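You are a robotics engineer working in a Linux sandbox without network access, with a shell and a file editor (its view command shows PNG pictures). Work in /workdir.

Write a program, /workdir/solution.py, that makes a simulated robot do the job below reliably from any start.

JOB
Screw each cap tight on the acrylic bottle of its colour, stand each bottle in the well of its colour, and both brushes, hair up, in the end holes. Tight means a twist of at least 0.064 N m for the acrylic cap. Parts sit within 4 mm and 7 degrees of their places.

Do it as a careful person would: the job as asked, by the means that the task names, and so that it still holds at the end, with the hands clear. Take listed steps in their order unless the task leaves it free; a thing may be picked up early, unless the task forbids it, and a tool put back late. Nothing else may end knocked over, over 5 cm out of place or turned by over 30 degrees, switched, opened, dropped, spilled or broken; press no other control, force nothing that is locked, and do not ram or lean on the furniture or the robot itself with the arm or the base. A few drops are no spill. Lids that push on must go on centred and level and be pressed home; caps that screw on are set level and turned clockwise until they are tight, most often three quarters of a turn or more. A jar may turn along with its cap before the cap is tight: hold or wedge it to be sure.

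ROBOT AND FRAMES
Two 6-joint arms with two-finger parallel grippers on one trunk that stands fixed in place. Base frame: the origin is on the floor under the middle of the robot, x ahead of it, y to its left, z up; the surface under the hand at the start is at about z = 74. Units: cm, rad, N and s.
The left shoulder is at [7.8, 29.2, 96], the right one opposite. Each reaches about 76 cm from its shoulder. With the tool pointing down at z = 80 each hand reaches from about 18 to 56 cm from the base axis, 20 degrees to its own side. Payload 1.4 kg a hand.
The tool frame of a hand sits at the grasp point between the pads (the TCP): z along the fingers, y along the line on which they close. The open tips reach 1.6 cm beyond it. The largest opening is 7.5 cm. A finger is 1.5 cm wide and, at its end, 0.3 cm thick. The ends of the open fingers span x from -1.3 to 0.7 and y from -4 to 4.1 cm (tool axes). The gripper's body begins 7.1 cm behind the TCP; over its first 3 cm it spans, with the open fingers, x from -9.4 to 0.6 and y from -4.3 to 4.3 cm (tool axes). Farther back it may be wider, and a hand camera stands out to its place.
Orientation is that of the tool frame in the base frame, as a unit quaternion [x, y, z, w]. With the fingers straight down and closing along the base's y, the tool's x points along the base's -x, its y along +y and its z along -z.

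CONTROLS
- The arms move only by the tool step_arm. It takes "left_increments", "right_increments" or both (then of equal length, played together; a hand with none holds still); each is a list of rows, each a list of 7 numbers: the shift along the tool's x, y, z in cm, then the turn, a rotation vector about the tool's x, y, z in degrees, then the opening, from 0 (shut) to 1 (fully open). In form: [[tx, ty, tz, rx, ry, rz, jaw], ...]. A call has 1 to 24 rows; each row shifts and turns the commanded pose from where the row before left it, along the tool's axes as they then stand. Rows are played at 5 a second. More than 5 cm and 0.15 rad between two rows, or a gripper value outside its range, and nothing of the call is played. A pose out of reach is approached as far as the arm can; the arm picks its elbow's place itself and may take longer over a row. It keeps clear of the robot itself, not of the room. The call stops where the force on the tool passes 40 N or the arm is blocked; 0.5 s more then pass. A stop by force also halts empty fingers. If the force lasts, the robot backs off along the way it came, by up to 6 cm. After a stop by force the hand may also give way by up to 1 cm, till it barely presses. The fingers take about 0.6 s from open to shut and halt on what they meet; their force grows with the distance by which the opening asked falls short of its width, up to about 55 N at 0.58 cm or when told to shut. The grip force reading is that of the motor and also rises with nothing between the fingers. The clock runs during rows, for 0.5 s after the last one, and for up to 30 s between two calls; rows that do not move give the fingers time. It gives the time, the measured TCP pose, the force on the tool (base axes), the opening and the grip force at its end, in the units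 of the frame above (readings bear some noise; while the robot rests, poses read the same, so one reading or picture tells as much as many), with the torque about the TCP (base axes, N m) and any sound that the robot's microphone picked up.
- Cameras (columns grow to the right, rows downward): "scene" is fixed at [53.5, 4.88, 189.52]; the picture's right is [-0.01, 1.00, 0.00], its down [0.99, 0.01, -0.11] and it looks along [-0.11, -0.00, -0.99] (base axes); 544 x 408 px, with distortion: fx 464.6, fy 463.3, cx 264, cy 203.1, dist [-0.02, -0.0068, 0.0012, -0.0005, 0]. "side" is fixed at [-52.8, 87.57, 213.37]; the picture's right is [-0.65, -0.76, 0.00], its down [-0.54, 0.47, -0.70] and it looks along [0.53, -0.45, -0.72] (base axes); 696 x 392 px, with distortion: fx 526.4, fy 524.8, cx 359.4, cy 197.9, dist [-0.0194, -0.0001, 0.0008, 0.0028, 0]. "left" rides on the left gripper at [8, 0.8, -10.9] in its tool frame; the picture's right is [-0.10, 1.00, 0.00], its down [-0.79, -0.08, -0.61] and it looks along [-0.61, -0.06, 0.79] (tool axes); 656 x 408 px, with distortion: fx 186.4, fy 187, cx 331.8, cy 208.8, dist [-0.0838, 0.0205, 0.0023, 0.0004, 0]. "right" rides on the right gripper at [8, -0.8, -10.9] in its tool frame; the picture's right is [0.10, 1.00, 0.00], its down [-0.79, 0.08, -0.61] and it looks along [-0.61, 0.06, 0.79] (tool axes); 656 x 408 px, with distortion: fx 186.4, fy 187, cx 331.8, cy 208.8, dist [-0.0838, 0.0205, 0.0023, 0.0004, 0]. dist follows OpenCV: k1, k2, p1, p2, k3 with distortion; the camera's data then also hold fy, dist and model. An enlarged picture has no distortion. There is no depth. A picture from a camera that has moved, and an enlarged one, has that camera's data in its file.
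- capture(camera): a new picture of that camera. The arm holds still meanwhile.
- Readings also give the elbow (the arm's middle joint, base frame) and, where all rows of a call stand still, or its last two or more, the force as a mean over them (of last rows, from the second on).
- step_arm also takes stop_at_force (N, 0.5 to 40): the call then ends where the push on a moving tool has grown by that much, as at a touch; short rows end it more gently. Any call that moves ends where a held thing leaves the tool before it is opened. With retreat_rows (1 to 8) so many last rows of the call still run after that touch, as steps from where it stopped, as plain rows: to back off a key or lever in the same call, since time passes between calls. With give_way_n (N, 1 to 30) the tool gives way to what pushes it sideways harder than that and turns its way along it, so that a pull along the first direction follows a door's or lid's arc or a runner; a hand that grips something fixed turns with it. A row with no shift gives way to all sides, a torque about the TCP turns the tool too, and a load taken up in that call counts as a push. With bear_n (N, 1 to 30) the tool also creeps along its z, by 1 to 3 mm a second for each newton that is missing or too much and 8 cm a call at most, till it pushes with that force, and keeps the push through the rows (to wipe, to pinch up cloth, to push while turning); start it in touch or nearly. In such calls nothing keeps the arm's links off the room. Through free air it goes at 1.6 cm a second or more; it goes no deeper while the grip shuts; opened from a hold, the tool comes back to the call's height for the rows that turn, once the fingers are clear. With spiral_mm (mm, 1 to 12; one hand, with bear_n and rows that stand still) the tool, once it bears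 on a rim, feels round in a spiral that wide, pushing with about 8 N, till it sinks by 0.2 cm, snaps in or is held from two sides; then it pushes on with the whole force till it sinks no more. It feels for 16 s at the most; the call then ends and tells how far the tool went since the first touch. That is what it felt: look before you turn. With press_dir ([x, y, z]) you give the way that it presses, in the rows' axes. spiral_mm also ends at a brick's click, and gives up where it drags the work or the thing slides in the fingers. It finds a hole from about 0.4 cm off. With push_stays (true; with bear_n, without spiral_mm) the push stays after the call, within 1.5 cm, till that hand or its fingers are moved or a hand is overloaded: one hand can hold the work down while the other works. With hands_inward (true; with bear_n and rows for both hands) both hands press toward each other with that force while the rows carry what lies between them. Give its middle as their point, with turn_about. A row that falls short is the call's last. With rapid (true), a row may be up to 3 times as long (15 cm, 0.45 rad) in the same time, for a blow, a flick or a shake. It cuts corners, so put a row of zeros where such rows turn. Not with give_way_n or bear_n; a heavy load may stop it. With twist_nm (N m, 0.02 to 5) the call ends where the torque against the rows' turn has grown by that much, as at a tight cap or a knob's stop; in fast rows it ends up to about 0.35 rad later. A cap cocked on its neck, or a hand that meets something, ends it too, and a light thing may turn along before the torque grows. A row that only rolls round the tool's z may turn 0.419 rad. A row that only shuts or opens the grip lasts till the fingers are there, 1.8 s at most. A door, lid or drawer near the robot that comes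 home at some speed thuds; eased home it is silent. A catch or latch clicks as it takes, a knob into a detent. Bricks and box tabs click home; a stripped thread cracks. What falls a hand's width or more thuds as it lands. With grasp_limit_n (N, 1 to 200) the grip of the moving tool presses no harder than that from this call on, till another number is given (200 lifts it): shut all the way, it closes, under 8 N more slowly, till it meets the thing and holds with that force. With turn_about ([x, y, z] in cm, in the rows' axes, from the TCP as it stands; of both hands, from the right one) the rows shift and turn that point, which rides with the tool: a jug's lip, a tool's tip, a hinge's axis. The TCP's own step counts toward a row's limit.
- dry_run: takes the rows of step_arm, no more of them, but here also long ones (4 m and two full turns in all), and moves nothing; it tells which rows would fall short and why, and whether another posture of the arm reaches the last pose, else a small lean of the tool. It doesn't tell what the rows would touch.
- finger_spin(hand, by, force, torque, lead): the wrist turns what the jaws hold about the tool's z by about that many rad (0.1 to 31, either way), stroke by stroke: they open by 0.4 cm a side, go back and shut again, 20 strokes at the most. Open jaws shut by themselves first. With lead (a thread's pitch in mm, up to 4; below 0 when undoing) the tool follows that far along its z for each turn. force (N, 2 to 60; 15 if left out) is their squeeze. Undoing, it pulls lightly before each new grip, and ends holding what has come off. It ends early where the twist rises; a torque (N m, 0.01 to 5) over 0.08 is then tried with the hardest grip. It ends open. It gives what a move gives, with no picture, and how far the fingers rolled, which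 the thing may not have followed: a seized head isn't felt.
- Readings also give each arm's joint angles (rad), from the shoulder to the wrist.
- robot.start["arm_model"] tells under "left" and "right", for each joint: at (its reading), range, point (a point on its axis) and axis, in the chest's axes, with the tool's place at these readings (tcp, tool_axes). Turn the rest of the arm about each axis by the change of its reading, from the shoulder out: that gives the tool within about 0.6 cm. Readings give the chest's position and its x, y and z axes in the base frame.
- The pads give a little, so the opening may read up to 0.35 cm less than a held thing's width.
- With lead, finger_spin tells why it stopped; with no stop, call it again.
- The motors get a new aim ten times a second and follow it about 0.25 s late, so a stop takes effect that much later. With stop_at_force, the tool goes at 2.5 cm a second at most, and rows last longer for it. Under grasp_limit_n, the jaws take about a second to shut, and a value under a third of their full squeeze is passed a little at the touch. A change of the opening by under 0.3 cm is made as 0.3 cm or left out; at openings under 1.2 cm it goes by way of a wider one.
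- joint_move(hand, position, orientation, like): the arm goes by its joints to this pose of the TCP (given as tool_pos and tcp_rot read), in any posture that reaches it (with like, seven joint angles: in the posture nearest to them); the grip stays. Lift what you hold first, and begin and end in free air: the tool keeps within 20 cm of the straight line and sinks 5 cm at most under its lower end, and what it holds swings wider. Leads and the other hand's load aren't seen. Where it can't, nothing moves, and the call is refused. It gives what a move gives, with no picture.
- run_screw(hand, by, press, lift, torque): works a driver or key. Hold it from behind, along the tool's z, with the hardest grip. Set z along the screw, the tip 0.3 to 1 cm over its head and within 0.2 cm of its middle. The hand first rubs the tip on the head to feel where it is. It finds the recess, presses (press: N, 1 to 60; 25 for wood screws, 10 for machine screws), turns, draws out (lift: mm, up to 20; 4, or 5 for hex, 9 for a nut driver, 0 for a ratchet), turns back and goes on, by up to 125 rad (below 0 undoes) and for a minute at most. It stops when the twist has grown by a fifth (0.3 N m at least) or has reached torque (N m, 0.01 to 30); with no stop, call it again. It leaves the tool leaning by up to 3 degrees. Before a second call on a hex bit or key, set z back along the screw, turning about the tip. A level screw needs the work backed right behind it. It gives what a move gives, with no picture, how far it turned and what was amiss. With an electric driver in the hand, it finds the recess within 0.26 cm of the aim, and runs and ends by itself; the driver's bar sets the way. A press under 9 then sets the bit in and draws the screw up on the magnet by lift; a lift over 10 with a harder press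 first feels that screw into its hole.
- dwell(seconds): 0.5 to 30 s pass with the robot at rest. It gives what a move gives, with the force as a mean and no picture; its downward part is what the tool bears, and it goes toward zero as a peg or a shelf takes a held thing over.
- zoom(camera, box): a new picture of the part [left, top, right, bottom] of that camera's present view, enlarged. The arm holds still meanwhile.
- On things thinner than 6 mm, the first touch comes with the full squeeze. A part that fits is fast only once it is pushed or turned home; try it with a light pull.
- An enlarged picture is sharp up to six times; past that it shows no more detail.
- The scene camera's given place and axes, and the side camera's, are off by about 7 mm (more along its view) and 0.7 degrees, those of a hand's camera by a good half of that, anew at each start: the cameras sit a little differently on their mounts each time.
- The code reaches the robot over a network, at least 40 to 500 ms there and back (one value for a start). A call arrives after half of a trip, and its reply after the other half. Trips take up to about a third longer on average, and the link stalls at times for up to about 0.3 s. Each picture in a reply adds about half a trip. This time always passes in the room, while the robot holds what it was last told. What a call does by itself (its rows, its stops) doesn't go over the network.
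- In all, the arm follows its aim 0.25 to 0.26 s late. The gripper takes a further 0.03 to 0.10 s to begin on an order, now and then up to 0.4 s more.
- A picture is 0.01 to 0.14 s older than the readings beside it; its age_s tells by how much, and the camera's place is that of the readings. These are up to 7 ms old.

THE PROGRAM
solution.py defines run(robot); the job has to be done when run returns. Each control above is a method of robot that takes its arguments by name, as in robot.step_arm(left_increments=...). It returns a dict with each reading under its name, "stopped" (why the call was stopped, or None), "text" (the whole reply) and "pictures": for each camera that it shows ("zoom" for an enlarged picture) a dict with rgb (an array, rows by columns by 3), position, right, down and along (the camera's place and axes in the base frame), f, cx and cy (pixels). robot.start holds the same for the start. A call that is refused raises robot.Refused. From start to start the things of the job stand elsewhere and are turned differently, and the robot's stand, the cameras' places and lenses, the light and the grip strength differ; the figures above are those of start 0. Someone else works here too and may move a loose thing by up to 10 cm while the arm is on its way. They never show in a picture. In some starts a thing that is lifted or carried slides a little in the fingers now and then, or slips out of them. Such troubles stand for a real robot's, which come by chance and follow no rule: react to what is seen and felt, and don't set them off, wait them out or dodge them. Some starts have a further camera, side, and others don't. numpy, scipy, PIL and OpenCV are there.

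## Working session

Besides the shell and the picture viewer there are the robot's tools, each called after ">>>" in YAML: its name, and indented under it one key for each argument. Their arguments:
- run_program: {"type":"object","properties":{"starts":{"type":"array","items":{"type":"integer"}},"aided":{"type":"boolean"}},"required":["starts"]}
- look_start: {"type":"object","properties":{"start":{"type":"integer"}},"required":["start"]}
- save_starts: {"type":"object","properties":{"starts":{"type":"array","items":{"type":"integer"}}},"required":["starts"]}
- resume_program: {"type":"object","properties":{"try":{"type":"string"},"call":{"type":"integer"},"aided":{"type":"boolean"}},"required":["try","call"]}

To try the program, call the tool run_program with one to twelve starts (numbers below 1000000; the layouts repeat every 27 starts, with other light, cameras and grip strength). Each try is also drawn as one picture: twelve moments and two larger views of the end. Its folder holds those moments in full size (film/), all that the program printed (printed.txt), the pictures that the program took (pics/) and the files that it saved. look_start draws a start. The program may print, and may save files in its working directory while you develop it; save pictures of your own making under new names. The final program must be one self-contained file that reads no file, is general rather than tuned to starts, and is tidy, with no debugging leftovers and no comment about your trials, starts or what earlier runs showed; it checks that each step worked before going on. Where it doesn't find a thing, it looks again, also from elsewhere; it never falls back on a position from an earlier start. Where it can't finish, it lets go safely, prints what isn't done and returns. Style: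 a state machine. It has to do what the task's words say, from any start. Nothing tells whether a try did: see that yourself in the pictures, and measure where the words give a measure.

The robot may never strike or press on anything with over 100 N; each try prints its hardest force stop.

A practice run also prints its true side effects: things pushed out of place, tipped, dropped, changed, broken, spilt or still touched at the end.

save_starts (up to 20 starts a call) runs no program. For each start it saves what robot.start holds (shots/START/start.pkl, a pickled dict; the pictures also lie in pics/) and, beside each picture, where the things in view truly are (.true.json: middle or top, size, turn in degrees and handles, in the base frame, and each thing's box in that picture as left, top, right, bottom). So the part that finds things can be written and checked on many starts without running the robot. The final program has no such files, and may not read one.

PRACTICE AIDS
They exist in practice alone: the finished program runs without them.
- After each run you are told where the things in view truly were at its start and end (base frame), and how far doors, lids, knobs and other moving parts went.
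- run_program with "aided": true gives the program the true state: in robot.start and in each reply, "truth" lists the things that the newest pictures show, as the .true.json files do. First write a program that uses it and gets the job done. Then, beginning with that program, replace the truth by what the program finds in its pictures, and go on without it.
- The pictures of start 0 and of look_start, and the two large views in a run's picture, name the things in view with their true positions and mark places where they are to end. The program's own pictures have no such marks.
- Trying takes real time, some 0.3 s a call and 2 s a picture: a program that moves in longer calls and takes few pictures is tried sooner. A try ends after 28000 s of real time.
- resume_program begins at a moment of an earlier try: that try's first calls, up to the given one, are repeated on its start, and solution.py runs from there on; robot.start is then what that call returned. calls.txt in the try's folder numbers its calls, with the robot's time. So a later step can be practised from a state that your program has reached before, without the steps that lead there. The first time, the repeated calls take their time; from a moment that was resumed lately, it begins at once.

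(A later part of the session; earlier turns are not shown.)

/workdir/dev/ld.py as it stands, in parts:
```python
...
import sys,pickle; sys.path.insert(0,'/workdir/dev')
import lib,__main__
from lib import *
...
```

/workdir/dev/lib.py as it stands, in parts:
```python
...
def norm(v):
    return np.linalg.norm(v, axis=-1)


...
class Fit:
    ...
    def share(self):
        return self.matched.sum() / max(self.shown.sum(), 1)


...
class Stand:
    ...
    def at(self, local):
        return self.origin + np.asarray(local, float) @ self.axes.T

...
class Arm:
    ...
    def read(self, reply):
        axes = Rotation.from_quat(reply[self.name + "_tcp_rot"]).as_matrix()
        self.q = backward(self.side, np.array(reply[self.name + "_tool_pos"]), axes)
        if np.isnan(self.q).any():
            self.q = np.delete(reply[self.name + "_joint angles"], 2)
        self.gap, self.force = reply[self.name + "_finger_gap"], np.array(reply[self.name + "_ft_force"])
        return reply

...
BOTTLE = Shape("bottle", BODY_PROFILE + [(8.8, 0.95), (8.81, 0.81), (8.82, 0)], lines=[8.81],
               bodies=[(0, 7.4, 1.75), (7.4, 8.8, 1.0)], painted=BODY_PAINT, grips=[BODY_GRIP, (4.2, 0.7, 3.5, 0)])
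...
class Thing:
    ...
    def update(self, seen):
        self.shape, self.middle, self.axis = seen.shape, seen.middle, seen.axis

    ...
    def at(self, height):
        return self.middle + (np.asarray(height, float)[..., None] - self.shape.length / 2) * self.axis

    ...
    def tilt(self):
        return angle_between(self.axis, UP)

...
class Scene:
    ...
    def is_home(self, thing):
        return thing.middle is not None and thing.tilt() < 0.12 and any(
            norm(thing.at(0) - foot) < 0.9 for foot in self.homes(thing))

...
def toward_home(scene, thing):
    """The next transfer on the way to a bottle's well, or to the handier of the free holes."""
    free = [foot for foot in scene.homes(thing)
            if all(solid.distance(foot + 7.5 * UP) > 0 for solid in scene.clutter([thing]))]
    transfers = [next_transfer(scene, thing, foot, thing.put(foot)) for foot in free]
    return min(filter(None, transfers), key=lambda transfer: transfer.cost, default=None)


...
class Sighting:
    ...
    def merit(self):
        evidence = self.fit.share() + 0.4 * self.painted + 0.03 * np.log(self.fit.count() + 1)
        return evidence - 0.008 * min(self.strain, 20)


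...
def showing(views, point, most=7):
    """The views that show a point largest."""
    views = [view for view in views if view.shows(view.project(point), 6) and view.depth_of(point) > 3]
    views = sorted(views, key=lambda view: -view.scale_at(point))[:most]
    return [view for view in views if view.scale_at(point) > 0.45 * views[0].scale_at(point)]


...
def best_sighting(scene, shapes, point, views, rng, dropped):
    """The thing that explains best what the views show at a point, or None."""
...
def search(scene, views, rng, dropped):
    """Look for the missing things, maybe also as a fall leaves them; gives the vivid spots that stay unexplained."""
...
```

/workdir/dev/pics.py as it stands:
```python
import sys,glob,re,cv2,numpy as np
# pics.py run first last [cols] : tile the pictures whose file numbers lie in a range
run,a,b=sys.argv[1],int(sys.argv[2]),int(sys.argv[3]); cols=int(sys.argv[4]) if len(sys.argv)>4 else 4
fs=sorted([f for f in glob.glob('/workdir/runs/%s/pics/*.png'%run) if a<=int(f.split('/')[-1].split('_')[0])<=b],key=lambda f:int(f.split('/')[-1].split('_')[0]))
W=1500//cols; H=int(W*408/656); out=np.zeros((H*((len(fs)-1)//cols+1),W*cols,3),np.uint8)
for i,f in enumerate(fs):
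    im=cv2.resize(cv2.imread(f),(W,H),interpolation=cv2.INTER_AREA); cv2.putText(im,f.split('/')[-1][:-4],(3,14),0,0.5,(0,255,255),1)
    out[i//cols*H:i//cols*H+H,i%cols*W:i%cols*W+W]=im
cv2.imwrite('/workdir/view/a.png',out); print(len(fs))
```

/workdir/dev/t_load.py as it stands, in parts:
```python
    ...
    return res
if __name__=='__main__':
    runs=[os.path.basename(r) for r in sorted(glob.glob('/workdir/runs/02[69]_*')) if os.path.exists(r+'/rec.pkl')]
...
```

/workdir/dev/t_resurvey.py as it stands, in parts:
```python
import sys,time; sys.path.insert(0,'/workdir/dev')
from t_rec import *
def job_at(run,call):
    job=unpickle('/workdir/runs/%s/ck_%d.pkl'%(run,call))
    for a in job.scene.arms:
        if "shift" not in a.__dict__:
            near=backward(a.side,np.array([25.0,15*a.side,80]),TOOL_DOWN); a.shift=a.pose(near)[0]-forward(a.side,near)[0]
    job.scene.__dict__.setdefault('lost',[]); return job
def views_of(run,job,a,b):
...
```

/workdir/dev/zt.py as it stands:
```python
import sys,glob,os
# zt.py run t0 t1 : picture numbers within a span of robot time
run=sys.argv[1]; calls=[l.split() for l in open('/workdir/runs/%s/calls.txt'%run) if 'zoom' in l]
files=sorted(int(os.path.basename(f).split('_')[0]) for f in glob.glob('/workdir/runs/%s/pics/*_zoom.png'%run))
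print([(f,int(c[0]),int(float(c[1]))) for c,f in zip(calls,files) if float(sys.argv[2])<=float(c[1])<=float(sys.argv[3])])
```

```bash
cd /workdir; ls runs/033_start203/*.pkl; grep -n "cal \|bottle of well 5" runs/033_start203/log.txt | head; cat > /tmp/t2.py <<'P'
import sys; sys.path.insert(0,'/workdir/dev')
exec(open('/workdir/dev/t_resurvey.py').read().split('if __name__')[0])
import lib
cks=sorted(int(f.split('ck_')[1][:-4]) for f in glob.glob('runs/033_start203/ck_*'))
job=job_at('033_start203',cks[1]); sc=job.scene
truth=replace(sc.bottles[4]); print(truth.middle,truth.axis)
views=views_of('032_start203',job,7,86)
print(len(views),[v.n for v in showing(views,truth.middle)])
orig=lib.fit_resting
def fr(thing,vs,solids,shift,rng):
    s=orig(thing,vs,solids,shift,rng)
    print('   ',thing.shape.length,'from',thing.middle.round(2),thing.axis.round(2),'->',s.thing.middle.round(2),s.thing.axis.round(2),'share %.2f paint %.2f merit %.3f'%(s.fit.share(),s.painted,s.merit()),list(zip(s.fit.matched.tolist(),s.fit.shown.tolist())))
    return s
lib.fit_resting=fr
for seed in range(3):
    sc.bottles[4].middle=None
    print('seed',seed); lib.search(sc,views,np.random.default_rng(seed),False); print(sc.bottles[4].middle,sc.bottles[4].axis)
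P
python3 /tmp/t2.py
```

```text
runs/033_start203/ck_109.pkl
runs/033_start203/ck_134.pkl
runs/033_start203/ck_179.pkl
runs/033_start203/ck_261.pkl
runs/033_start203/ck_290.pkl
runs/033_start203/ck_49.pkl
runs/033_start203/ck_85.pkl
runs/033_start203/rec.pkl
runs/033_start203/sends.pkl
3:   cal right 8 0.85 [-0.3   0.03  0.4  -0.14 -0.73  1.84] [1.21 1.85 0.11] [-0.42 -0.17  0.28  0.04 -0.01] [ 0.32  0.26 -0.88]
4:   cal left 8 1.04 [ 0.18 -0.15  0.08 -1.85  2.51 -3.9 ] [0.23 1.14 0.01] [ 0.04 -0.28 -0.12 -0.28  0.04] [-0.44 -0.09  0.1 ]
7:   cal left 13 1.07 [ 0.32  0.63  0.   -2.02  2.58 -3.81] [ 0.27  1.19 -0.05] [-0.31 -0.74 -0.16 -0.29  0.04] [-0.47 -0.08 -0.08]
8:   cal right 15 0.98 [-0.41  0.34  0.29  0.07 -0.78  1.73] [ 1.21  1.94 -0.13] [-0.22 -0.46  0.27  0.04 -0.01] [ 0.28  0.26 -1.03]
13:      the bottle of well 5 8.82 (array([ 42.32, -50.9 ,  75.69]), 'err [ 0.32 -0.05 -0.11] tilt 92.9/90')
22:PICK call 85 t 158 cpu 26 the bottle of well 5 right cost 5.56 lean 3 held -90 from [ 42.32 -50.9   75.69] -> [ 40.06 -28.63  76.35] LYING
39:    placed the bottle of well 5 [ 40.1  -28.58  76.53]  ([39.0, -35.1, 76.3], -180.0, 90) None
41:PICK call 109 t 211 cpu 29 the bottle of well 5 right cost 2.67 lean 34 held -55 from [ 40.12 -32.99  76.57] -> [40.2  12.96 74.6 ] 
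57:    placed the bottle of well 5 [40.18 13.1  74.69]  ([39.2, 11.1, 79.0], 30.0, 0) None
97:    placed the bottle of well 5 [40.74 13.12 74.66]  ([39.4, 11.2, 84.0], 57.0, 0) ([39.4, 11.2, 79.0], 30.0, 0)
[ 42.32 -50.9   75.69] [-0.06 -1.   -0.05]
37 [64, 66, 54, 58]
seed 0
    8.82 from [ 42.6  -51.29  78.41] [0. 0. 1.] -> [ 43.77 -51.18  78.42] [ 0.01 -0.02  1.  ] share 0.54 paint 0.46 merit 0.721 [(51, 90), (47, 92), (48, 90), (49, 90)]
    8.82 from [ 42.35 -51.79  78.41] [0. 0. 1.] -> [ 42.68 -52.91  78.45] [ 0.01 -0.01  1.  ] share 0.55 paint 0.76 merit 0.904 [(46, 87), (46, 90), (50, 90), (53, 90)]
    8.82 from [ 43.1  -51.29  78.41] [0. 0. 1.] -> [ 43.83 -51.1   78.38] [ 0.01 -0.02  1.  ] share 0.55 paint 0.44 merit 0.762 [(56, 91), (48, 92), (48, 90), (48, 90)]
    8.82 from [ 42.41 -47.8   78.41] [0. 0. 1.] -> [ 42.06 -48.27  78.41] [-0.01  0.01  1.  ] share 0.47 paint 0.75 merit 0.894 [(45, 89), (48, 91), (33, 89), (44, 89)]
    8.82 from [ 42.66 -47.8   78.41] [0. 0. 1.] -> [ 42.07 -48.28  78.41] [-0.01  0.01  1.  ] share 0.46 paint 0.75 merit 0.860 [(40, 88), (46, 91), (33, 89), (45, 89)]
    8.82 from [ 42.01 -50.83  75.75] [0. 1. 0.] -> [ 42.09 -50.7   75.76] [0.01 0.99 0.1 ] share 0.61 paint 0.73 merit 0.972 [(42, 64), (51, 91), (47, 77), (57, 89)]
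    8.82 from [ 42.09 -50.71  75.76] [0.01 0.99 0.1 ] -> [ 42.04 -50.62  75.9 ] [0.03 0.99 0.16] share 0.69 paint 0.81 merit 1.157 [(43, 63), (64, 91)]
    8.82 from [ 42.09 -50.9   75.74] [-0.01 -0.99 -0.1 ] -> [ 42.17 -50.83  75.81] [-0.06 -1.   -0.02] share 0.84 paint 0.76 merit 1.295 [(59, 66), (55, 70), (59, 70)]
[ 42.17 -50.83  75.81] [-0.06 -1.   -0.02]
seed 1
    8.82 from [ 42.6  -51.29  78.41] [0. 0. 1.] -> [ 43.79 -51.1   78.39] [ 0.01 -0.02  1.  ] share 0.53 paint 0.46 merit 0.712 [(50, 91), (49, 92), (44, 90), (50, 90)]
    8.82 from [ 42.35 -51.79  78.41] [0. 0. 1.] -> [ 42.87 -52.88  78.4 ] [ 0.01 -0.01  1.  ] share 0.50 paint 0.73 merit 0.833 [(43, 87), (33, 90), (58, 91), (46, 91)]
    8.82 from [ 43.1  -51.29  78.41] [0. 0. 1.] -> [ 43.82 -51.1   78.39] [ 0.01 -0.02  1.  ] share 0.53 paint 0.44 merit 0.748 [(52, 91), (45, 92), (47, 90), (49, 90)]
    8.82 from [ 42.41 -47.8   78.41] [0. 0. 1.] -> [ 42.07 -48.29  78.41] [-0.  0.  1.] share 0.46 paint 0.75 merit 0.888 [(45, 89), (40, 91), (37, 89), (43, 89)]
    8.82 from [ 42.66 -47.8   78.41] [0. 0. 1.] -> [ 42.03 -48.31  78.42] [0.01 0.   1.  ] share 0.49 paint 0.74 merit 0.890 [(47, 90), (41, 91), (37, 88), (49, 89)]
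    8.82 from [ 42.01 -50.83  75.75] [0. 1. 0.] -> [ 42.05 -50.66  75.82] [0.04 0.99 0.14] share 0.72 paint 0.80 merit 1.171 [(47, 65), (65, 91)]
    8.82 from [ 42.05 -50.67  75.82] [0.04 0.99 0.14] -> [ 42.02 -50.62  75.89] [0.04 0.99 0.16] share 0.72 paint 0.81 merit 1.179 [(44, 64), (67, 91)]
    8.82 from [ 42.05 -50.87  75.79] [-0.04 -0.99 -0.14] -> [ 42.08 -50.82  75.77] [-0.06 -1.    0.  ] share 0.89 paint 0.82 merit 1.370 [(59, 64), (64, 70), (56, 68), (60, 68)]
[ 42.08 -50.82  75.77] [-0.06 -1.    0.  ]
seed 2
    8.82 from [ 42.6  -51.29  78.41] [0. 0. 1.] -> [ 43.79 -51.1   78.39] [ 0.01 -0.02  1.  ] share 0.53 paint 0.46 merit 0.720 [(49, 90), (47, 92), (45, 90), (51, 90)]
    8.82 from [ 42.35 -51.79  78.41] [0. 0. 1.] -> [ 42.61 -51.27  78.42] [ 0.   -0.01  1.  ] share 0.52 paint 0.72 merit 0.916 [(46, 86), (42, 89), (52, 93), (46, 93)]
    8.82 from [ 43.1  -51.29  78.41] [0. 0. 1.] -> [ 43.84 -51.11  78.38] [ 0.01 -0.02  1.  ] share 0.53 paint 0.43 merit 0.738 [(55, 91), (42, 92), (46, 90), (49, 90)]
    8.82 from [ 42.41 -47.8   78.41] [0. 0. 1.] -> [ 42.06 -48.28  78.42] [-0.01 -0.    1.  ] share 0.46 paint 0.74 merit 0.867 [(42, 89), (39, 91), (33, 89), (49, 89)]
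    8.82 from [ 42.66 -47.8   78.41] [0. 0. 1.] -> [ 42.03 -48.29  78.41] [0.01 0.   1.  ] share 0.52 paint 0.75 merit 0.925 [(52, 90), (45, 91), (43, 89), (47, 89)]
    8.82 from [ 42.01 -50.83  75.75] [0. 1. 0.] -> [ 42.13 -50.69  75.81] [0.02 0.99 0.14] share 0.66 paint 0.79 merit 1.106 [(49, 64), (52, 89)]
    8.82 from [ 42.13 -50.7   75.8 ] [0.02 0.99 0.14] -> [ 42.04 -50.62  75.93] [0.04 0.99 0.16] share 0.70 paint 0.81 merit 1.163 [(45, 64), (63, 90)]
    8.82 from [ 42.12 -50.9   75.78] [-0.02 -0.99 -0.14] -> [ 42.16 -50.84  75.76] [-0.06 -1.   -0.02] share 0.89 paint 0.76 merit 1.347 [(61, 66), (58, 70), (64, 70)]
[ 42.16 -50.84  75.76] [-0.06 -1.   -0.02]
```

```bash
cd /workdir; python3 dev/zt.py 032_start201 2140 2210; python3 dev/zt.py 032_start201 3650 3760
```

```text
[(1227, 1161, 2145), (1229, 1163, 2149), (1233, 1166, 2152), (1238, 1171, 2161), (1239, 1172, 2161), (1241, 1174, 2164), (1242, 1175, 2165), (1247, 1180, 2174), (1249, 1182, 2177), (1252, 1185, 2181), (1257, 1190, 2189), (1258, 1191, 2190), (1260, 1193, 2193), (1261, 1194, 2193), (1267, 1200, 2203), (1269, 1202, 2207)]
[(2214, 2137, 3650), (2218, 2141, 3657), (2219, 2142, 3657), (2221, 2144, 3661), (2222, 2145, 3661), (2227, 2150, 3669), (2229, 2152, 3673), (2232, 2155, 3676), (2237, 2160, 3685), (2238, 2161, 3686), (2240, 2163, 3689), (2241, 2164, 3689), (2246, 2169, 3698), (2248, 2171, 3701), (2251, 2174, 3705), (2259, 2182, 3719), (2260, 2183, 3720), (2262, 2185, 3723), (2263, 2186, 3723), (2268, 2191, 3732), (2270, 2193, 3737), (2273, 2196, 3740), (2278, 2201, 3749), (2279, 2202, 3750), (2281, 2204, 3753), (2282, 2205, 3753)]
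```

```bash
cd /workdir; python3 dev/pics.py 032_start201 1227 1275 5; cp view/a.png view/b.png; python3 dev/pics.py 032_start201 2214 2273 5
```

```text
17
22
```

View /workdir/view/b.png

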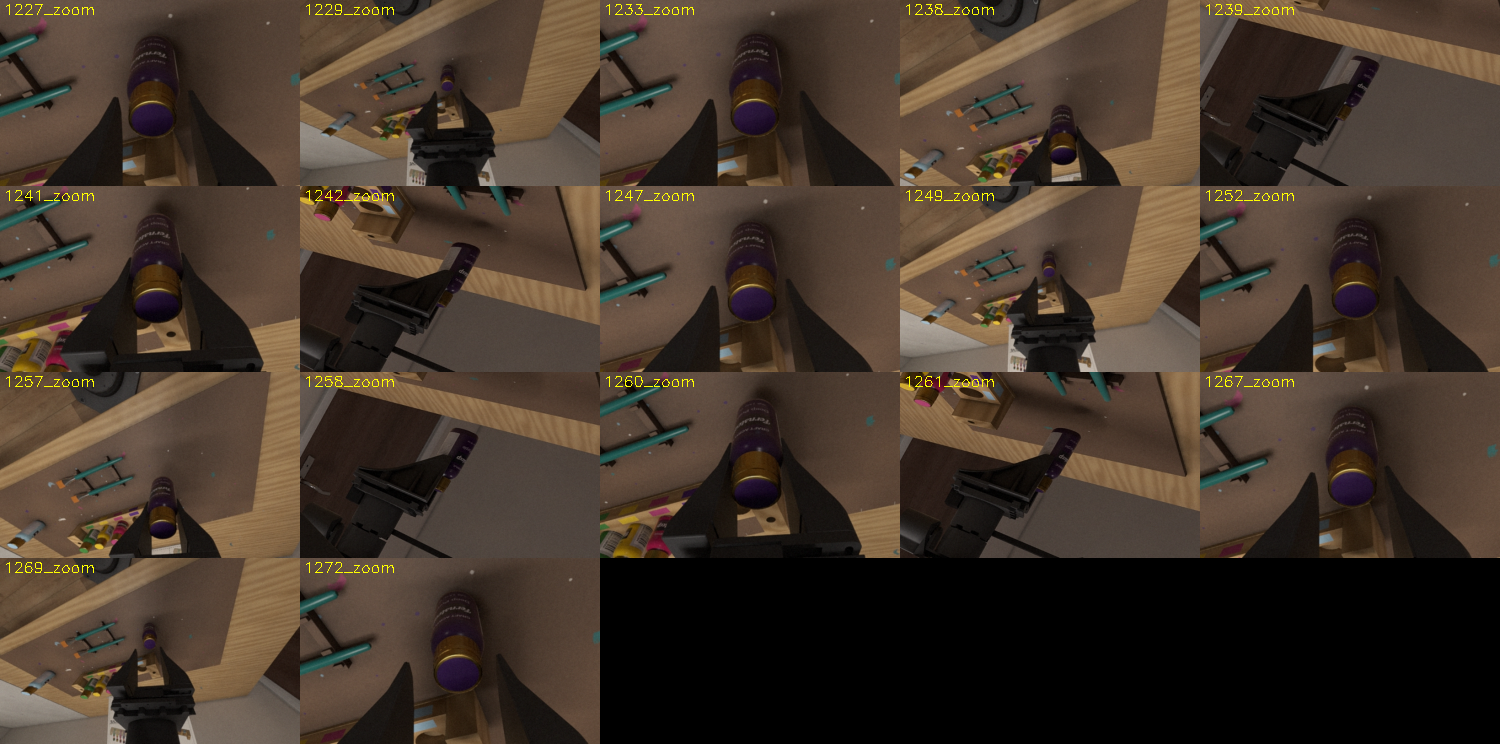

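View /workdir/view/a.png

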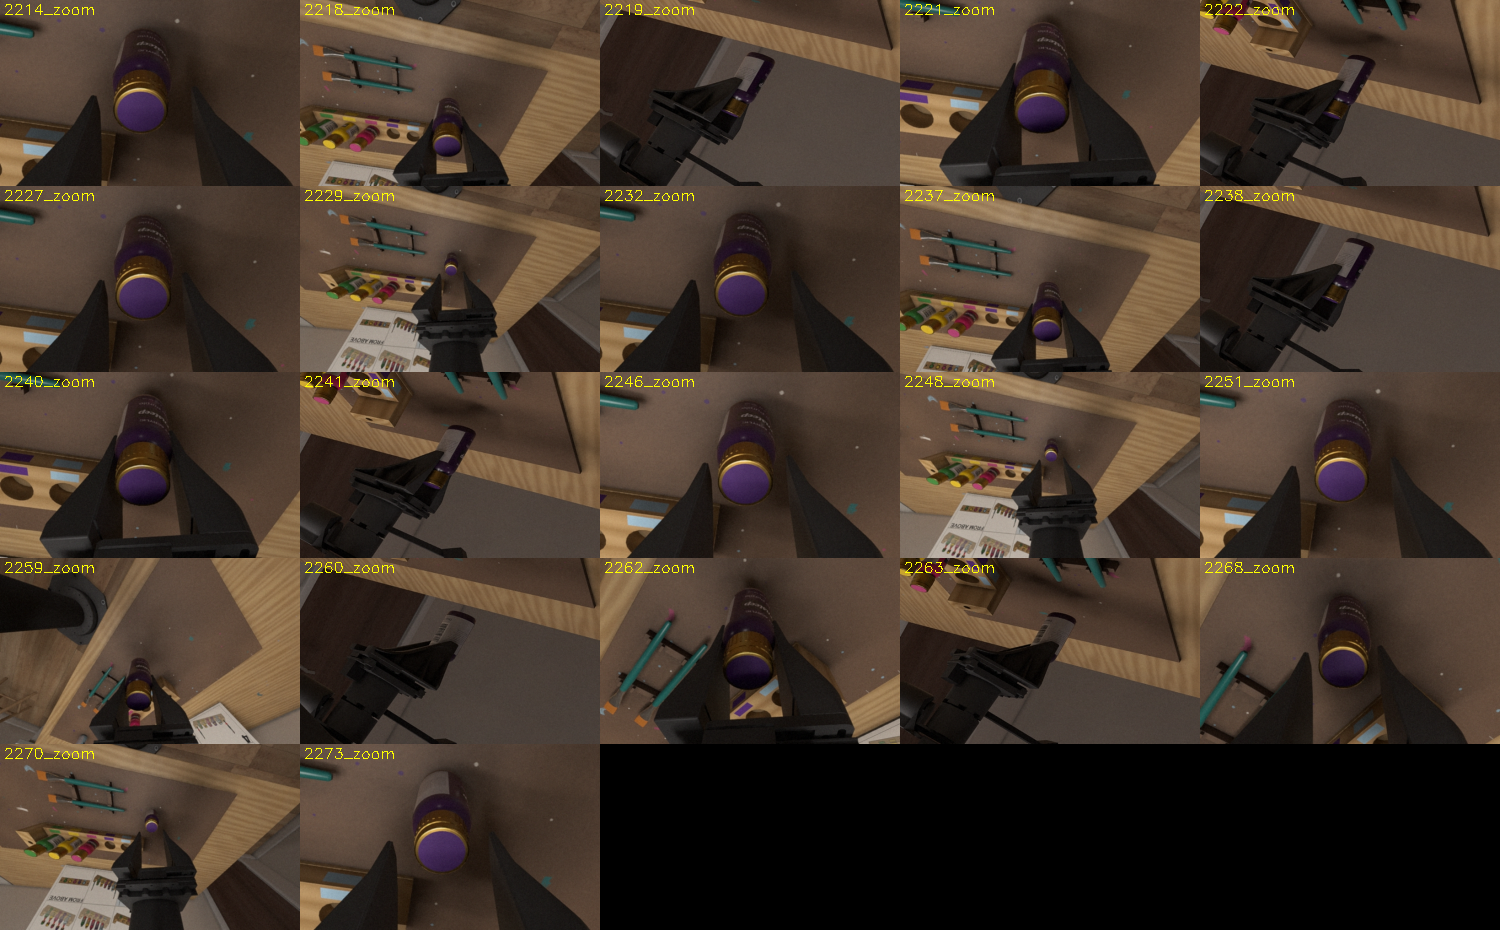

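```bash
cd /workdir; cat > dev/t_flip.py <<'P'
import sys; sys.path.insert(0,'/workdir/dev')
exec(open('/workdir/dev/t_resurvey.py').read().split('if __name__')[0])
import lib
def case(ckrun,run,seeds):
    cks=sorted(int(f.split('ck_')[1][:-4]) for f in glob.glob('runs/%s/ck_*'%ckrun))
    job=job_at(ckrun,cks[1]); sc=job.scene
    b=next(b for b in sc.bottles if b.middle is not None and b.tilt()>1); truth=replace(b)
    views=views_of(run,job,7,cks[1]+1)
    out=[]
    for seed in range(seeds):
        b.middle=None; rng=np.random.default_rng(seed)
        s=lib.best_sighting(sc,[BOTTLE],truth.at(rng.uniform(0.5,7.5))*[1,1,0]+np.append(rng.normal(size=2)*0.4,76.4),views,rng,False)
        out.append('none' if s is None else '%s%.2f'%('FLIP' if s.thing.axis@truth.axis<0 else 'off' if norm(s.thing.middle-truth.middle)>0.6 else '',s.fit.share()))
    print(run,truth.axis.round(2),' '.join(out),flush=True)
if __name__=='__main__':
    n=int(sys.argv[1])
    case('033_start203','032_start203',3*n)
    for s in sys.argv[2:]: case('033_start'+s,'033_start'+s,n)
P
time python3 dev/t_flip.py 10 203 211 230 257 232 234 237 238 216 222 284
```

```text
032_start203 [-0.06 -1.   -0.05] 0.89 0.88 0.88 0.91 0.89 0.91 0.79 0.87 0.89 0.87 0.91 0.91 0.88 0.89 0.89 0.89 0.90 0.89 0.89 0.86 0.81 0.88 0.89 0.81 0.86 0.81 0.87 0.82 0.89 0.90
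033_start203 [-0.06 -1.   -0.05] 0.90 0.89 0.82 0.90 0.89 0.90 0.88 0.90 0.91 0.91
033_start211 [-0.07  1.    0.04] 0.72 0.88 0.74 0.89 0.89 0.89 0.88 0.89 none 0.90
033_start230 [-0.06 -1.    0.01] 0.93 0.95 0.93 0.94 0.94 0.94 0.93 0.95 0.94 0.94
033_start257 [-0.07 -1.    0.03] 0.93 0.92 none 0.93 0.93 0.92 0.93 none 0.93 0.94
033_start232 [ 0.02 -1.    0.01] 0.95 0.94 0.94 0.93 0.94 0.94 0.95 0.92 0.94 0.94
033_start234 [ 0.06 -1.    0.02] 0.96 0.95 0.96 0.97 0.96 0.96 0.95 none 0.96 0.97
033_start237 [0.06 1.   0.01] 0.94 0.95 0.94 0.95 0.96 0.94 0.95 0.95 0.96 0.96
033_start238 [-0.12  0.99 -0.  ] 0.96 0.93 0.94 0.94 0.94 0.93 0.94 0.94 0.93 0.94
033_start216 [ 0.06  1.   -0.01] 0.97 0.96 0.97 0.95 0.96 0.97 0.96 0.97 0.94 0.95
033_start222 [0.09 1.   0.01] 0.91 0.72 0.90 0.91 0.92 0.91 0.91 0.91 0.90 0.90
033_start284 [-0.07 -1.    0.01] 0.94 0.94 0.93 0.92 0.92 0.93 0.93 0.94 0.93 0.94
real	2m21.971s
user	2m20.150s
sys	0m3.086s
```

```bash
cd /workdir; grep -n "^PICK" runs/033_start201/log.txt | cut -c1-170 | tail -12; cat > dev/t_loop.py <<'P'
import sys; sys.path.insert(0,'/workdir/dev')
exec(open('/workdir/dev/t_resurvey.py').read().split('if __name__')[0])
import re
run='033_start201'
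call=[int(re.search(r'call (\d+)',l)[1]) for l in open('runs/%s/log.txt'%run) if l.startswith('PICK') and 'bottle of well 4' in l][-1]
for f in range(6):
    job=job_at(run,call); sc=job.scene; b=sc.bottles[3]; b.failures=f; out=[]
    for k in range(6):
        t=toward_home(sc,b); out.append('%.1f%s'%(t.cost,t.goal.at(0)[:2].round(0))); b.update(t.goal)
        if sc.is_home(b): break
    print(f,' '.join(out),'HOME' if sc.is_home(b) else 'LOOP',flush=True)
P
python3 dev/t_loop.py
```

```text
540:PICK call 736 t 1370 cpu 72 the bottle of well 5 right cost 2.52 lean 45 held -45 from [ 66.27 -15.03  79.  ] -> [ 48.75 -27.97  74.6 ] 
562:PICK call 789 t 1459 cpu 84 the bottle of well 5 right cost 6.32 lean 33 held -60 from [ 64.58 -20.57  76.48] -> [ 48.75 -27.97  74.6 ] 
580:PICK call 817 t 1518 cpu 87 the cap of well 5 right cost 5.72 lean 40 held -40 from [36.82 23.19 75.68] -> [ 40.72 -31.91  74.6 ] 
598:PICK call 837 t 1555 cpu 89 the cap of well 5 right cost 2.03 lean 5 held -5 from [ 40.83 -31.93  75.67] -> [ 49.15 -27.87  82.78] ONTO
692:PICK call 957 t 1774 cpu 98 the bottle of well 1 right cost 6.15 lean 30 held -30 from [ 42.3  -21.88  79.49] -> [56.88 -8.82 75.2 ] 
714:PICK call 988 t 1827 cpu 102 the bottle of well 2 left cost 10.08 lean 40 held -40 from [49.21 32.34 79.62] -> [56.92 -3.42 75.2 ] 
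736:PICK call 1019 t 1882 cpu 106 the bottle of well 3 left cost 7.75 lean 35 held -35 from [ 41.51 -12.97  79.53] -> [56.96  1.98 75.2 ] 
766:PICK call 1055 t 1942 cpu 111 the bottle of well 4 left cost 6.04 lean 30 held -30 from [45.63 20.25 79.48] -> [57.    7.38 75.2 ] 
790:PICK call 1085 t 1994 cpu 115 the bottle of well 5 right cost 7.55 lean 1 held 0 from [ 48.89 -27.46  79.63] -> [ 38.86 -11.89  74.6 ] 
808:PICK call 1105 t 2032 cpu 118 the bottle of well 5 left cost 5.82 lean 25 held -25 from [ 39.04 -11.92  79.54] -> [57.04 12.78 75.2 ] 
836:PICK call 1139 t 2094 cpu 122 a brush left cost 6.58 lean 18 held -80 from [44.74  2.38 76.27] -> [57.07 17.28 75.2 ] 
863:PICK call 1172 t 2148 cpu 124 a brush left cost 6.89 lean 21 held -75 from [39.76  2.35 76.12] -> [ 56.85 -13.32  75.2 ] 
0 6.0[57.  7.] HOME
1 7.3[45. 20.] 7.3[45. 20.] 7.3[45. 20.] 7.3[45. 20.] 7.3[45. 20.] 7.3[45. 20.] LOOP
2 7.3[45. 20.] 7.3[45. 20.] 7.3[45. 20.] 7.3[45. 20.] 7.3[45. 20.] 7.3[45. 20.] LOOP
3 7.6[45. 20.] 7.6[45. 20.] 7.6[45. 20.] 7.6[45. 20.] 7.6[45. 20.] 7.6[45. 20.] LOOP
4 7.6[45. 20.] 7.6[45. 20.] 7.6[45. 20.] 7.6[45. 20.] 7.6[45. 20.] 7.6[45. 20.] LOOP
5 7.4[45. 20.] 7.4[45. 20.] 7.4[45. 20.] 7.4[45. 20.] 7.4[45. 20.] 7.4[45. 20.] LOOP
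```

```bash
cd /workdir; wc -l parts/*; cat parts/70_planning*
```

```text
    25 parts/00_head.py
   145 parts/10_geometry.py
   195 parts/20_pictures.py
   108 parts/30_stand.py
   260 parts/40_arm.py
   155 parts/50_things.py
   169 parts/60_scene.py
   262 parts/70_planning.py
   293 parts/80_finding.py
   156 parts/85_eyes.py
   285 parts/90_hands.py
   138 parts/95_job.py
  2191 total
# ---------------------------------------------------------------- planning

BACK_OFF = 3.2                          # cm before a grasp
JAW_ROOM, RELEASE_ROOM = 1.6, 0.9       # cm by which the jaws are wider than a thing, before and after holding it
LEAST_ROOM, LEAST_CLEARANCE = 0.06, 0.15
TOWARD_CAMERA = unit([8, 0, -10.9])     # from the TCP, in tool axes
AZIMUTHS = degrees(0, 345, 15)
DRIFTS = np.vstack([np.zeros(3), 1.5 * about(2, AZIMUTHS[::3])[..., 0]])
TURNING_STEP = np.radians(10)
TUCKED = backward(1, arm_root(1) + [25, 0, 4], TOOL_DOWN)[1:]
PARKED = np.array([-1.18, -0.08, 1.68, 1.32, 0.59, -1.82])      # out at the side, with the camera on the board


@dataclass
class Transfer:
    """One way to take a thing to a goal."""
    arm: Arm
    thing: Thing
    goal: Thing
    held: Thing                         # the thing in tool axes
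    width: float
    pick: np.ndarray                    # joint angles at the grasp
    cost: float
    onto: Thing = None                  # the bottle, if the goal is on its neck


def frame_of(axis):
    return np.stack([*across(axis), axis], -1)


def holds_of(thing):
    """Ways in which a thing can lie between the jaws: (the thing in tool axes, its width there, a cost)."""
    axes = about(1, degrees(-175, 180, 5)) @ -UP
    end_on = (np.abs(axes @ TOWARD_CAMERA) > 0.87) & (thing.shape is not CAP)       # and thus hard to measure
    return [(replace(thing, middle=depth * UP + (thing.shape.length / 2 - height) * axis, axis=axis), width, fee + more)
            for height, depth, width, fee in thing.shape.grips for axis, more in zip(axes, 1.5 * end_on)]


def pose_to_hold(thing, held, axes):
    """The tool pose nearest to the given axes at which what is held coincides with a thing."""
    axes = turn_onto(axes @ held.axis, thing.axis) @ axes
    return thing.middle - axes @ held.middle, axes


def lifted(arm, tcp, height):
    """A TCP higher up, and drawn out from under the edge of the robot's bar."""
    free = (BAR_ROOM[-1].sum(0) + arm.shift)[0] + 2.2
    return tcp + height * UP + np.clip(free - tcp[..., :1], 0, 0.8 * height) * [1, 0, 0]


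def best_poses(arm, thing, holds, spare, solids, strictness=1.0):
    """For each hold, the cost and the joint angles of the best way to have the hand on a thing."""
    helds, widths, fees = (np.array(part)[:, None] for part in zip(*holds))
    frames = frame_of(np.array([held.axis for held in helds[:, 0]]))
    axes = frame_of(thing.axis) @ about(2, AZIMUTHS) @ inverse(frames)[:, None]
    tcp = thing.middle - apply(axes, np.array([held.middle for held in helds[:, 0]])[:, None])
    q = arm.joints(np.stack([tcp, tcp - BACK_OFF * axes[..., 2], lifted(arm, tcp, 4.5), lifted(arm, tcp, 8)]), axes)
    if thing.shape is not BRUSH or thing.tilt() > 0.5:
        q[3] = np.where(joint_room(q[3])[..., None] > joint_room(q[2])[..., None].clip(0, 0.3), q[3], q[2])
    room, lean = joint_room(q).min(0), np.arccos(np.clip(-axes[..., 2, 2], -1, 1))
    clear = np.zeros(room.shape)
    for width in np.unique(widths):
        trial = (room > strictness * LEAST_ROOM) & (lean < 1.6) & (widths == width)
        clear[trial] = np.vstack([clearance(arm, q[:, trial], width + spare, solids),
                                  clearance(arm, q[:1, trial], width - 0.15, solids),
                                  clearance(arm, q[:2, trial], width + spare, thing.solids())]).min(0)
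    cost = (3 * np.maximum(0.3 - room, 0) + 0.7 * np.maximum(1.0 - clear, 0) + 0.25 * lean + 0.3 * lean ** 2
            + 0.06 * np.abs(q[0, ..., 5]) + 0.1 * np.abs(q[0, ..., 4] - np.pi / 2) + fees)
    if thing.tilt() < 0.05 and thing.at(0)[2] > BOARD_Z + 0.4:      # necks and wells want a straight push
        cost += {CAP: 6, CAPPED: 2.5}.get(thing.shape, 0) * np.maximum(lean - 0.2, 0)
    cost = np.where(clear > strictness * LEAST_CLEARANCE, cost, np.inf)
    best = np.arange(len(holds)), cost.argmin(1)
    return cost[best], q[0][best]


def turning_arc(scene, arm, bottle, without):
    """Tool axes along a clockwise stroke round the cap of a bottle; None if there is little room for one."""
    outward = np.arctan2(*(bottle.middle - arm_root(arm.side))[1::-1])
    height, depth, width, _ = CAP_GRIP
    axes = tool_axes(outward - TURNING_STEP * np.arange(-12, 13), 0.0)
    q = arm.joints(bottle.at(CAP_TIGHT + height + depth + np.array([[0], [BACK_OFF]])), axes)
    free = joint_room(q).min(0) > 0.1
    free[free] = clearance(arm, q[0, free], width + JAW_ROOM, scene.obstacles(arm, without)) > 0.4
    runs = np.split(np.arange(len(free)), np.flatnonzero(np.diff(free)) + 1)
    longest = max(runs, key=lambda run: free[run].sum())
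    return axes[longest[max(len(longest) // 2 - 8, 0):][:16]] if free[longest].sum() >= 13 else None


def turners(scene, bottle, without):
    """The arms that can turn the cap of a bottle where it stands, each with its stroke, the best first."""
    if bottle.tilt() > 0.1 or scene.inside_board(bottle.middle) < 2.2:
        return []
    arcs = [(arm, turning_arc(scene, arm, bottle, without)) for arm in scene.arms]
    return sorted([(arm, arc) for arm, arc in arcs if arc is not None],
                  key=lambda option: 0.1 * abs(norm(bottle.middle - arm_root(option[0].side)) - 36) - len(option[1]))


def free_places(scene, thing, toward, count):
    """Free places on the board with their costs, the handiest for a thing on its way toward a point first."""
    feet = scene.on_board(np.arange(-13, 14, 2.0), np.arange(-36, 37, 2.0), BOARD_Z)
    solids = [solid for solid in scene.solids([thing]) if solid.half.max() < 30]
    room = np.min([solid.distance(feet + height * UP) for solid in solids for height in (0.5, 1.6)], axis=0)
    reach = [norm((feet - arm_root(side))[:, :2]) for side in (np.sign(thing.middle[1]), np.sign(toward[1]))]
    cost = (0.25 * np.maximum(7 - room, 0) + 0.15 * np.maximum(7 - scene.inside_board(feet), 0)
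            + 0.1 * np.maximum(27 - feet[:, 0], 0) + 0.005 * (norm(feet - toward) + norm(feet - thing.middle)))
    cost += sum(0.5 * np.maximum(16 - norm(feet - other.middle), 0) for other in scene.lost)
    order = np.argsort(cost + sum(0.05 * np.maximum(np.abs(r - 35) - 8, 0) for r in reach))
    chosen = []
    for i in order[room[order] > 3.4]:
        if len(chosen) < count and all(norm(feet[i] - other) > 5 for other, _ in chosen):
            chosen.append((feet[i], cost[i]))
    return chosen


def stopovers(scene, thing, toward):
    """Poses in which a thing can be set down, with their costs: first none, then standing ones, then lying ones."""
    yield []
    if thing.shape is not BRUSH:
        yield [(thing.put(foot), cost) for foot, cost in free_places(scene, thing, toward, 22)]
    solids = [solid for solid in scene.solids([thing]) if solid.half.max() < 30]
    lying = [(replace(thing, middle=foot + thing.shape.radius * UP, axis=axis), cost + 1)
             for foot, cost in free_places(scene, thing, toward, 7) for axis in about(2, AZIMUTHS[::3]) @ [1.0, 0, 0]]
    yield [(pose, cost) for pose, cost in lying if min(s.distance(pose.balls()[0]).min() for s in solids) > 2.5]


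def next_transfer(scene, thing, toward, goal=None, suits=None):
    """The first step of the cheapest way to take a thing to a goal, or else to any free place that suits."""
    holds = holds_of(thing)
    obstacles = [scene.obstacles(arm, [thing]) for arm in scene.arms]

    def ways(pose, spare):
        options = [best_poses(arm, pose, holds, spare, solids) for arm, solids in zip(scene.arms, obstacles)]
        return [np.concatenate(part) for part in zip(*options)]

    first, picks = ways(thing.righted(), JAW_ROOM)
    first = first + np.random.default_rng(thing.failures).uniform(0, 0.4 * thing.failures, len(first))
    poses, costs, fees, ends, best = [], [], [], [], None
    if goal is not None:
        poses, costs, fees, ends = [goal], [1.3 * ways(goal, RELEASE_ROOM)[0]], [0.0], [0.0]
    for more in stopovers(scene, thing, toward) if np.isfinite(first).any() else []:
        for pose, fee in more:
            poses, costs, fees = poses + [pose], costs + [ways(pose, JAW_ROOM)[0]], fees + [fee]
            ends.append(0.0 if goal is None and pose.tilt() < 0.1 and suits(pose) else np.inf)
        if not poses:
            continue
        table, left = np.array(costs), np.array(ends)
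        for _ in range(2):
            left = np.minimum(left, (1 + (table[:, None] + table).min(2) ** 2 + fees + left).min(1))
        total = 1 + (first + table) ** 2 + (fees + left)[:, None]
        place, way = np.unravel_index(total.argmin(), total.shape)
        if np.isfinite(total[place, way]):
            arm, hold = divmod(way, len(holds))
            best = Transfer(scene.arms[arm], thing, poses[place], *holds[hold][:2], picks[way], total[place, way])
            if best.cost < (12 if more or thing.shape is BRUSH else 2.8):
                break
    return best


def toward_capping(scene, bottle, cap):
    """The next transfer on the way to having a cap on its bottle, at a place where it can be turned."""
    def turnable(pose):
        return bool(turners(scene, pose, [bottle, cap]))

    if not turnable(bottle):
        return next_transfer(scene, bottle, bottle.middle if cap.middle is None else cap.middle, suits=turnable)
    if cap.is_askew():
        return next_transfer(scene, cap, bottle.middle, suits=lambda pose: True)
    goal = cap.put(bottle.at(CAP_SET))
    transfer = next_transfer(scene, cap, bottle.middle, goal)
    return transfer and replace(transfer, onto=bottle if transfer.goal is goal else None)


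def toward_home(scene, thing):
    """The next transfer on the way to a bottle's well, or to the handier of the free holes."""
    free = [foot for foot in scene.homes(thing)
            if all(solid.distance(foot + 7.5 * UP) > 0 for solid in scene.clutter([thing]))]
    transfers = [next_transfer(scene, thing, foot, thing.put(foot)) for foot in free]
    return min(filter(None, transfers), key=lambda transfer: transfer.cost, default=None)


def handiest(scene, arm, goals):
    """Of some goals with their costs, the best for what a hand holds, and the joint angles there."""
    solids, hold = scene.obstacles(arm), [(arm.load, arm.gap, 0.0)]
    goals = goals + [(replace(goal, middle=goal.middle + 0.3 * UP, axis=unit(UP + 0.45 * way)), fee + 0.9)
                     for goal, fee in goals if goal.shape is CAP and goal.tilt() < 0.01 and goal.at(0)[2] < BOARD_Z + 1
                     for way in about(2, AZIMUTHS[::3])[..., 0]]          # a cap set down askew drops onto its rim
    options = [(*best_poses(arm, goal, hold, RELEASE_ROOM, solids, 0.3), goal, fee) for goal, fee in goals]
    cost, q, goal, _ = min(options, key=lambda option: option[0][0] + option[3])
    if np.isinf(cost[0]):
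        raise Trouble(f"the {arm.name} hand can't set down the {goal.shape.name} as it holds it")
    return goal, q[0]


def make_room(scene, plan, things):
    """A transfer that takes away a neighbour which keeps a plan for some things from working."""
    def distance(other):
        return min(norm(other.middle - thing.middle) for thing in things if thing.middle is not None)

    def works_without(others):
        with scene.hiding(others):
            return plan(scene, *things) is not None

    near = sorted([other for other in scene.usable() if other not in things and not scene.is_home(other)
                   and distance(other) < 22], key=distance)
    if not near or not works_without(near):
        return None
    near = [other for other in near if works_without([other])] or near
    transfers = (next_transfer(scene, other, other.middle, suits=lambda pose: distance(pose) > 22) for other in near)
    return next(filter(None, transfers), None)


def rise(arm, q, height, drift=DRIFTS[0]):
    """Joint angles up from q, with a drift at first, until hand and load are above a height; None if out of reach."""
    tcp, axes = arm.pose(q)
    centres, radii = arm.balls(q, arm.opening, arm.load)
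    lift = max(height - (centres[:, 2] - radii).min(), 0)
    lifts = np.linspace(0, lift, int(lift) + 2)[:, None, None]
    shifts = np.array(sorted(np.arange(-10, 16, 0.5), key=abs))[:, None] * unit((arm_root(arm.side) - tcp) * [1, 1, 0])
    options = arm.joints(lifted(arm, tcp, lifts) + np.minimum(lifts / 3, 1) * drift + shifts, axes)
    room = np.minimum(joint_room(options), min(LEAST_ROOM, joint_room(q) - 0.005))
    way = options[np.arange(len(options)), room.argmax(1)]
    if room.max(1).min() < -0.3:
        return None
    return np.clip(way, np.minimum(JOINT_LOW + 0.01, q), np.maximum(JOINT_HIGH - 0.01, q))


def free_rise(arm, q, height, solids, least):
    """A rise that keeps a least clearance from the solids, straight up if possible; None if there is none."""
    ways = (rise(arm, q, height, drift) for drift in DRIFTS)
    return next((way for way in ways
                 if way is not None and clearance(arm, way, arm.opening, solids, arm.load).min() >= least), None)


def route(scene, arm, goal):
    """A path of joint angles to a goal: up, over everything, and down; None if there is none."""
    solids = scene.obstacles(arm) + scene.other_arms(arm)
    here, there = clearance(arm, np.array([arm.q, goal]), arm.opening, solids, arm.load)
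    least = min(here - 0.1, there - 0.1, 0.2)
    for extra in (0, 2, 5, 9, 13) if there > -0.15 else ():
        up, down = (free_rise(arm, q, CEILING + extra, solids, least) for q in (arm.q, goal))
        if up is None or down is None:
            continue
        tucked = [np.append(q[0], TUCKED + [-0.02 * extra, 0, 0, 0, 0]) for q in (up[-1], down[-1])]
        for stations in ([up[-1], down[-1]], [up[-1], (tucked[0] + tucked[1]) / 2, down[-1]],
                         [up[-1], *tucked, down[-1]]):
            over = np.vstack([np.linspace(a, b, 30) for a, b in zip(stations, stations[1:])])
            clear = clearance(arm, over, arm.opening, solids + [ceiling(CEILING - 1.5)], arm.load)
            if clear.min() > min(1.0, clear[0] - 0.05, clear[-1] - 0.05):
                return np.vstack([up, over, down[::-1]])
    return None


def viewpoints(scene, arm, target, distances, steepness, rng):
    """Joint angles, and the camera's places, at which a hand camera has a target in the clear part of its view."""
    count = 4000
    axes = tool_axes(rng.uniform(-2.2, 2.2, count), rng.uniform(-0.35, 1.2, count))
    axes = axes @ about(0, rng.uniform(-0.45, 0.45, count))
    eyes = target - axes @ unit([-0.2, 0, 1]) * rng.uniform(*distances, (count, 1))
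    q = arm.joints(eyes - axes @ arm.camera.mount_place, axes)
    usable = np.flatnonzero((joint_room(q) > 0.15) & (unit(eyes - target)[:, 2] > steepness))[:500]
    usable = usable[clearance(arm, q[usable], FULL_GAP, scene.obstacles(arm) + [ceiling(CEILING + 1)]) > 1.9]
    return q[usable], eyes[usable]
```

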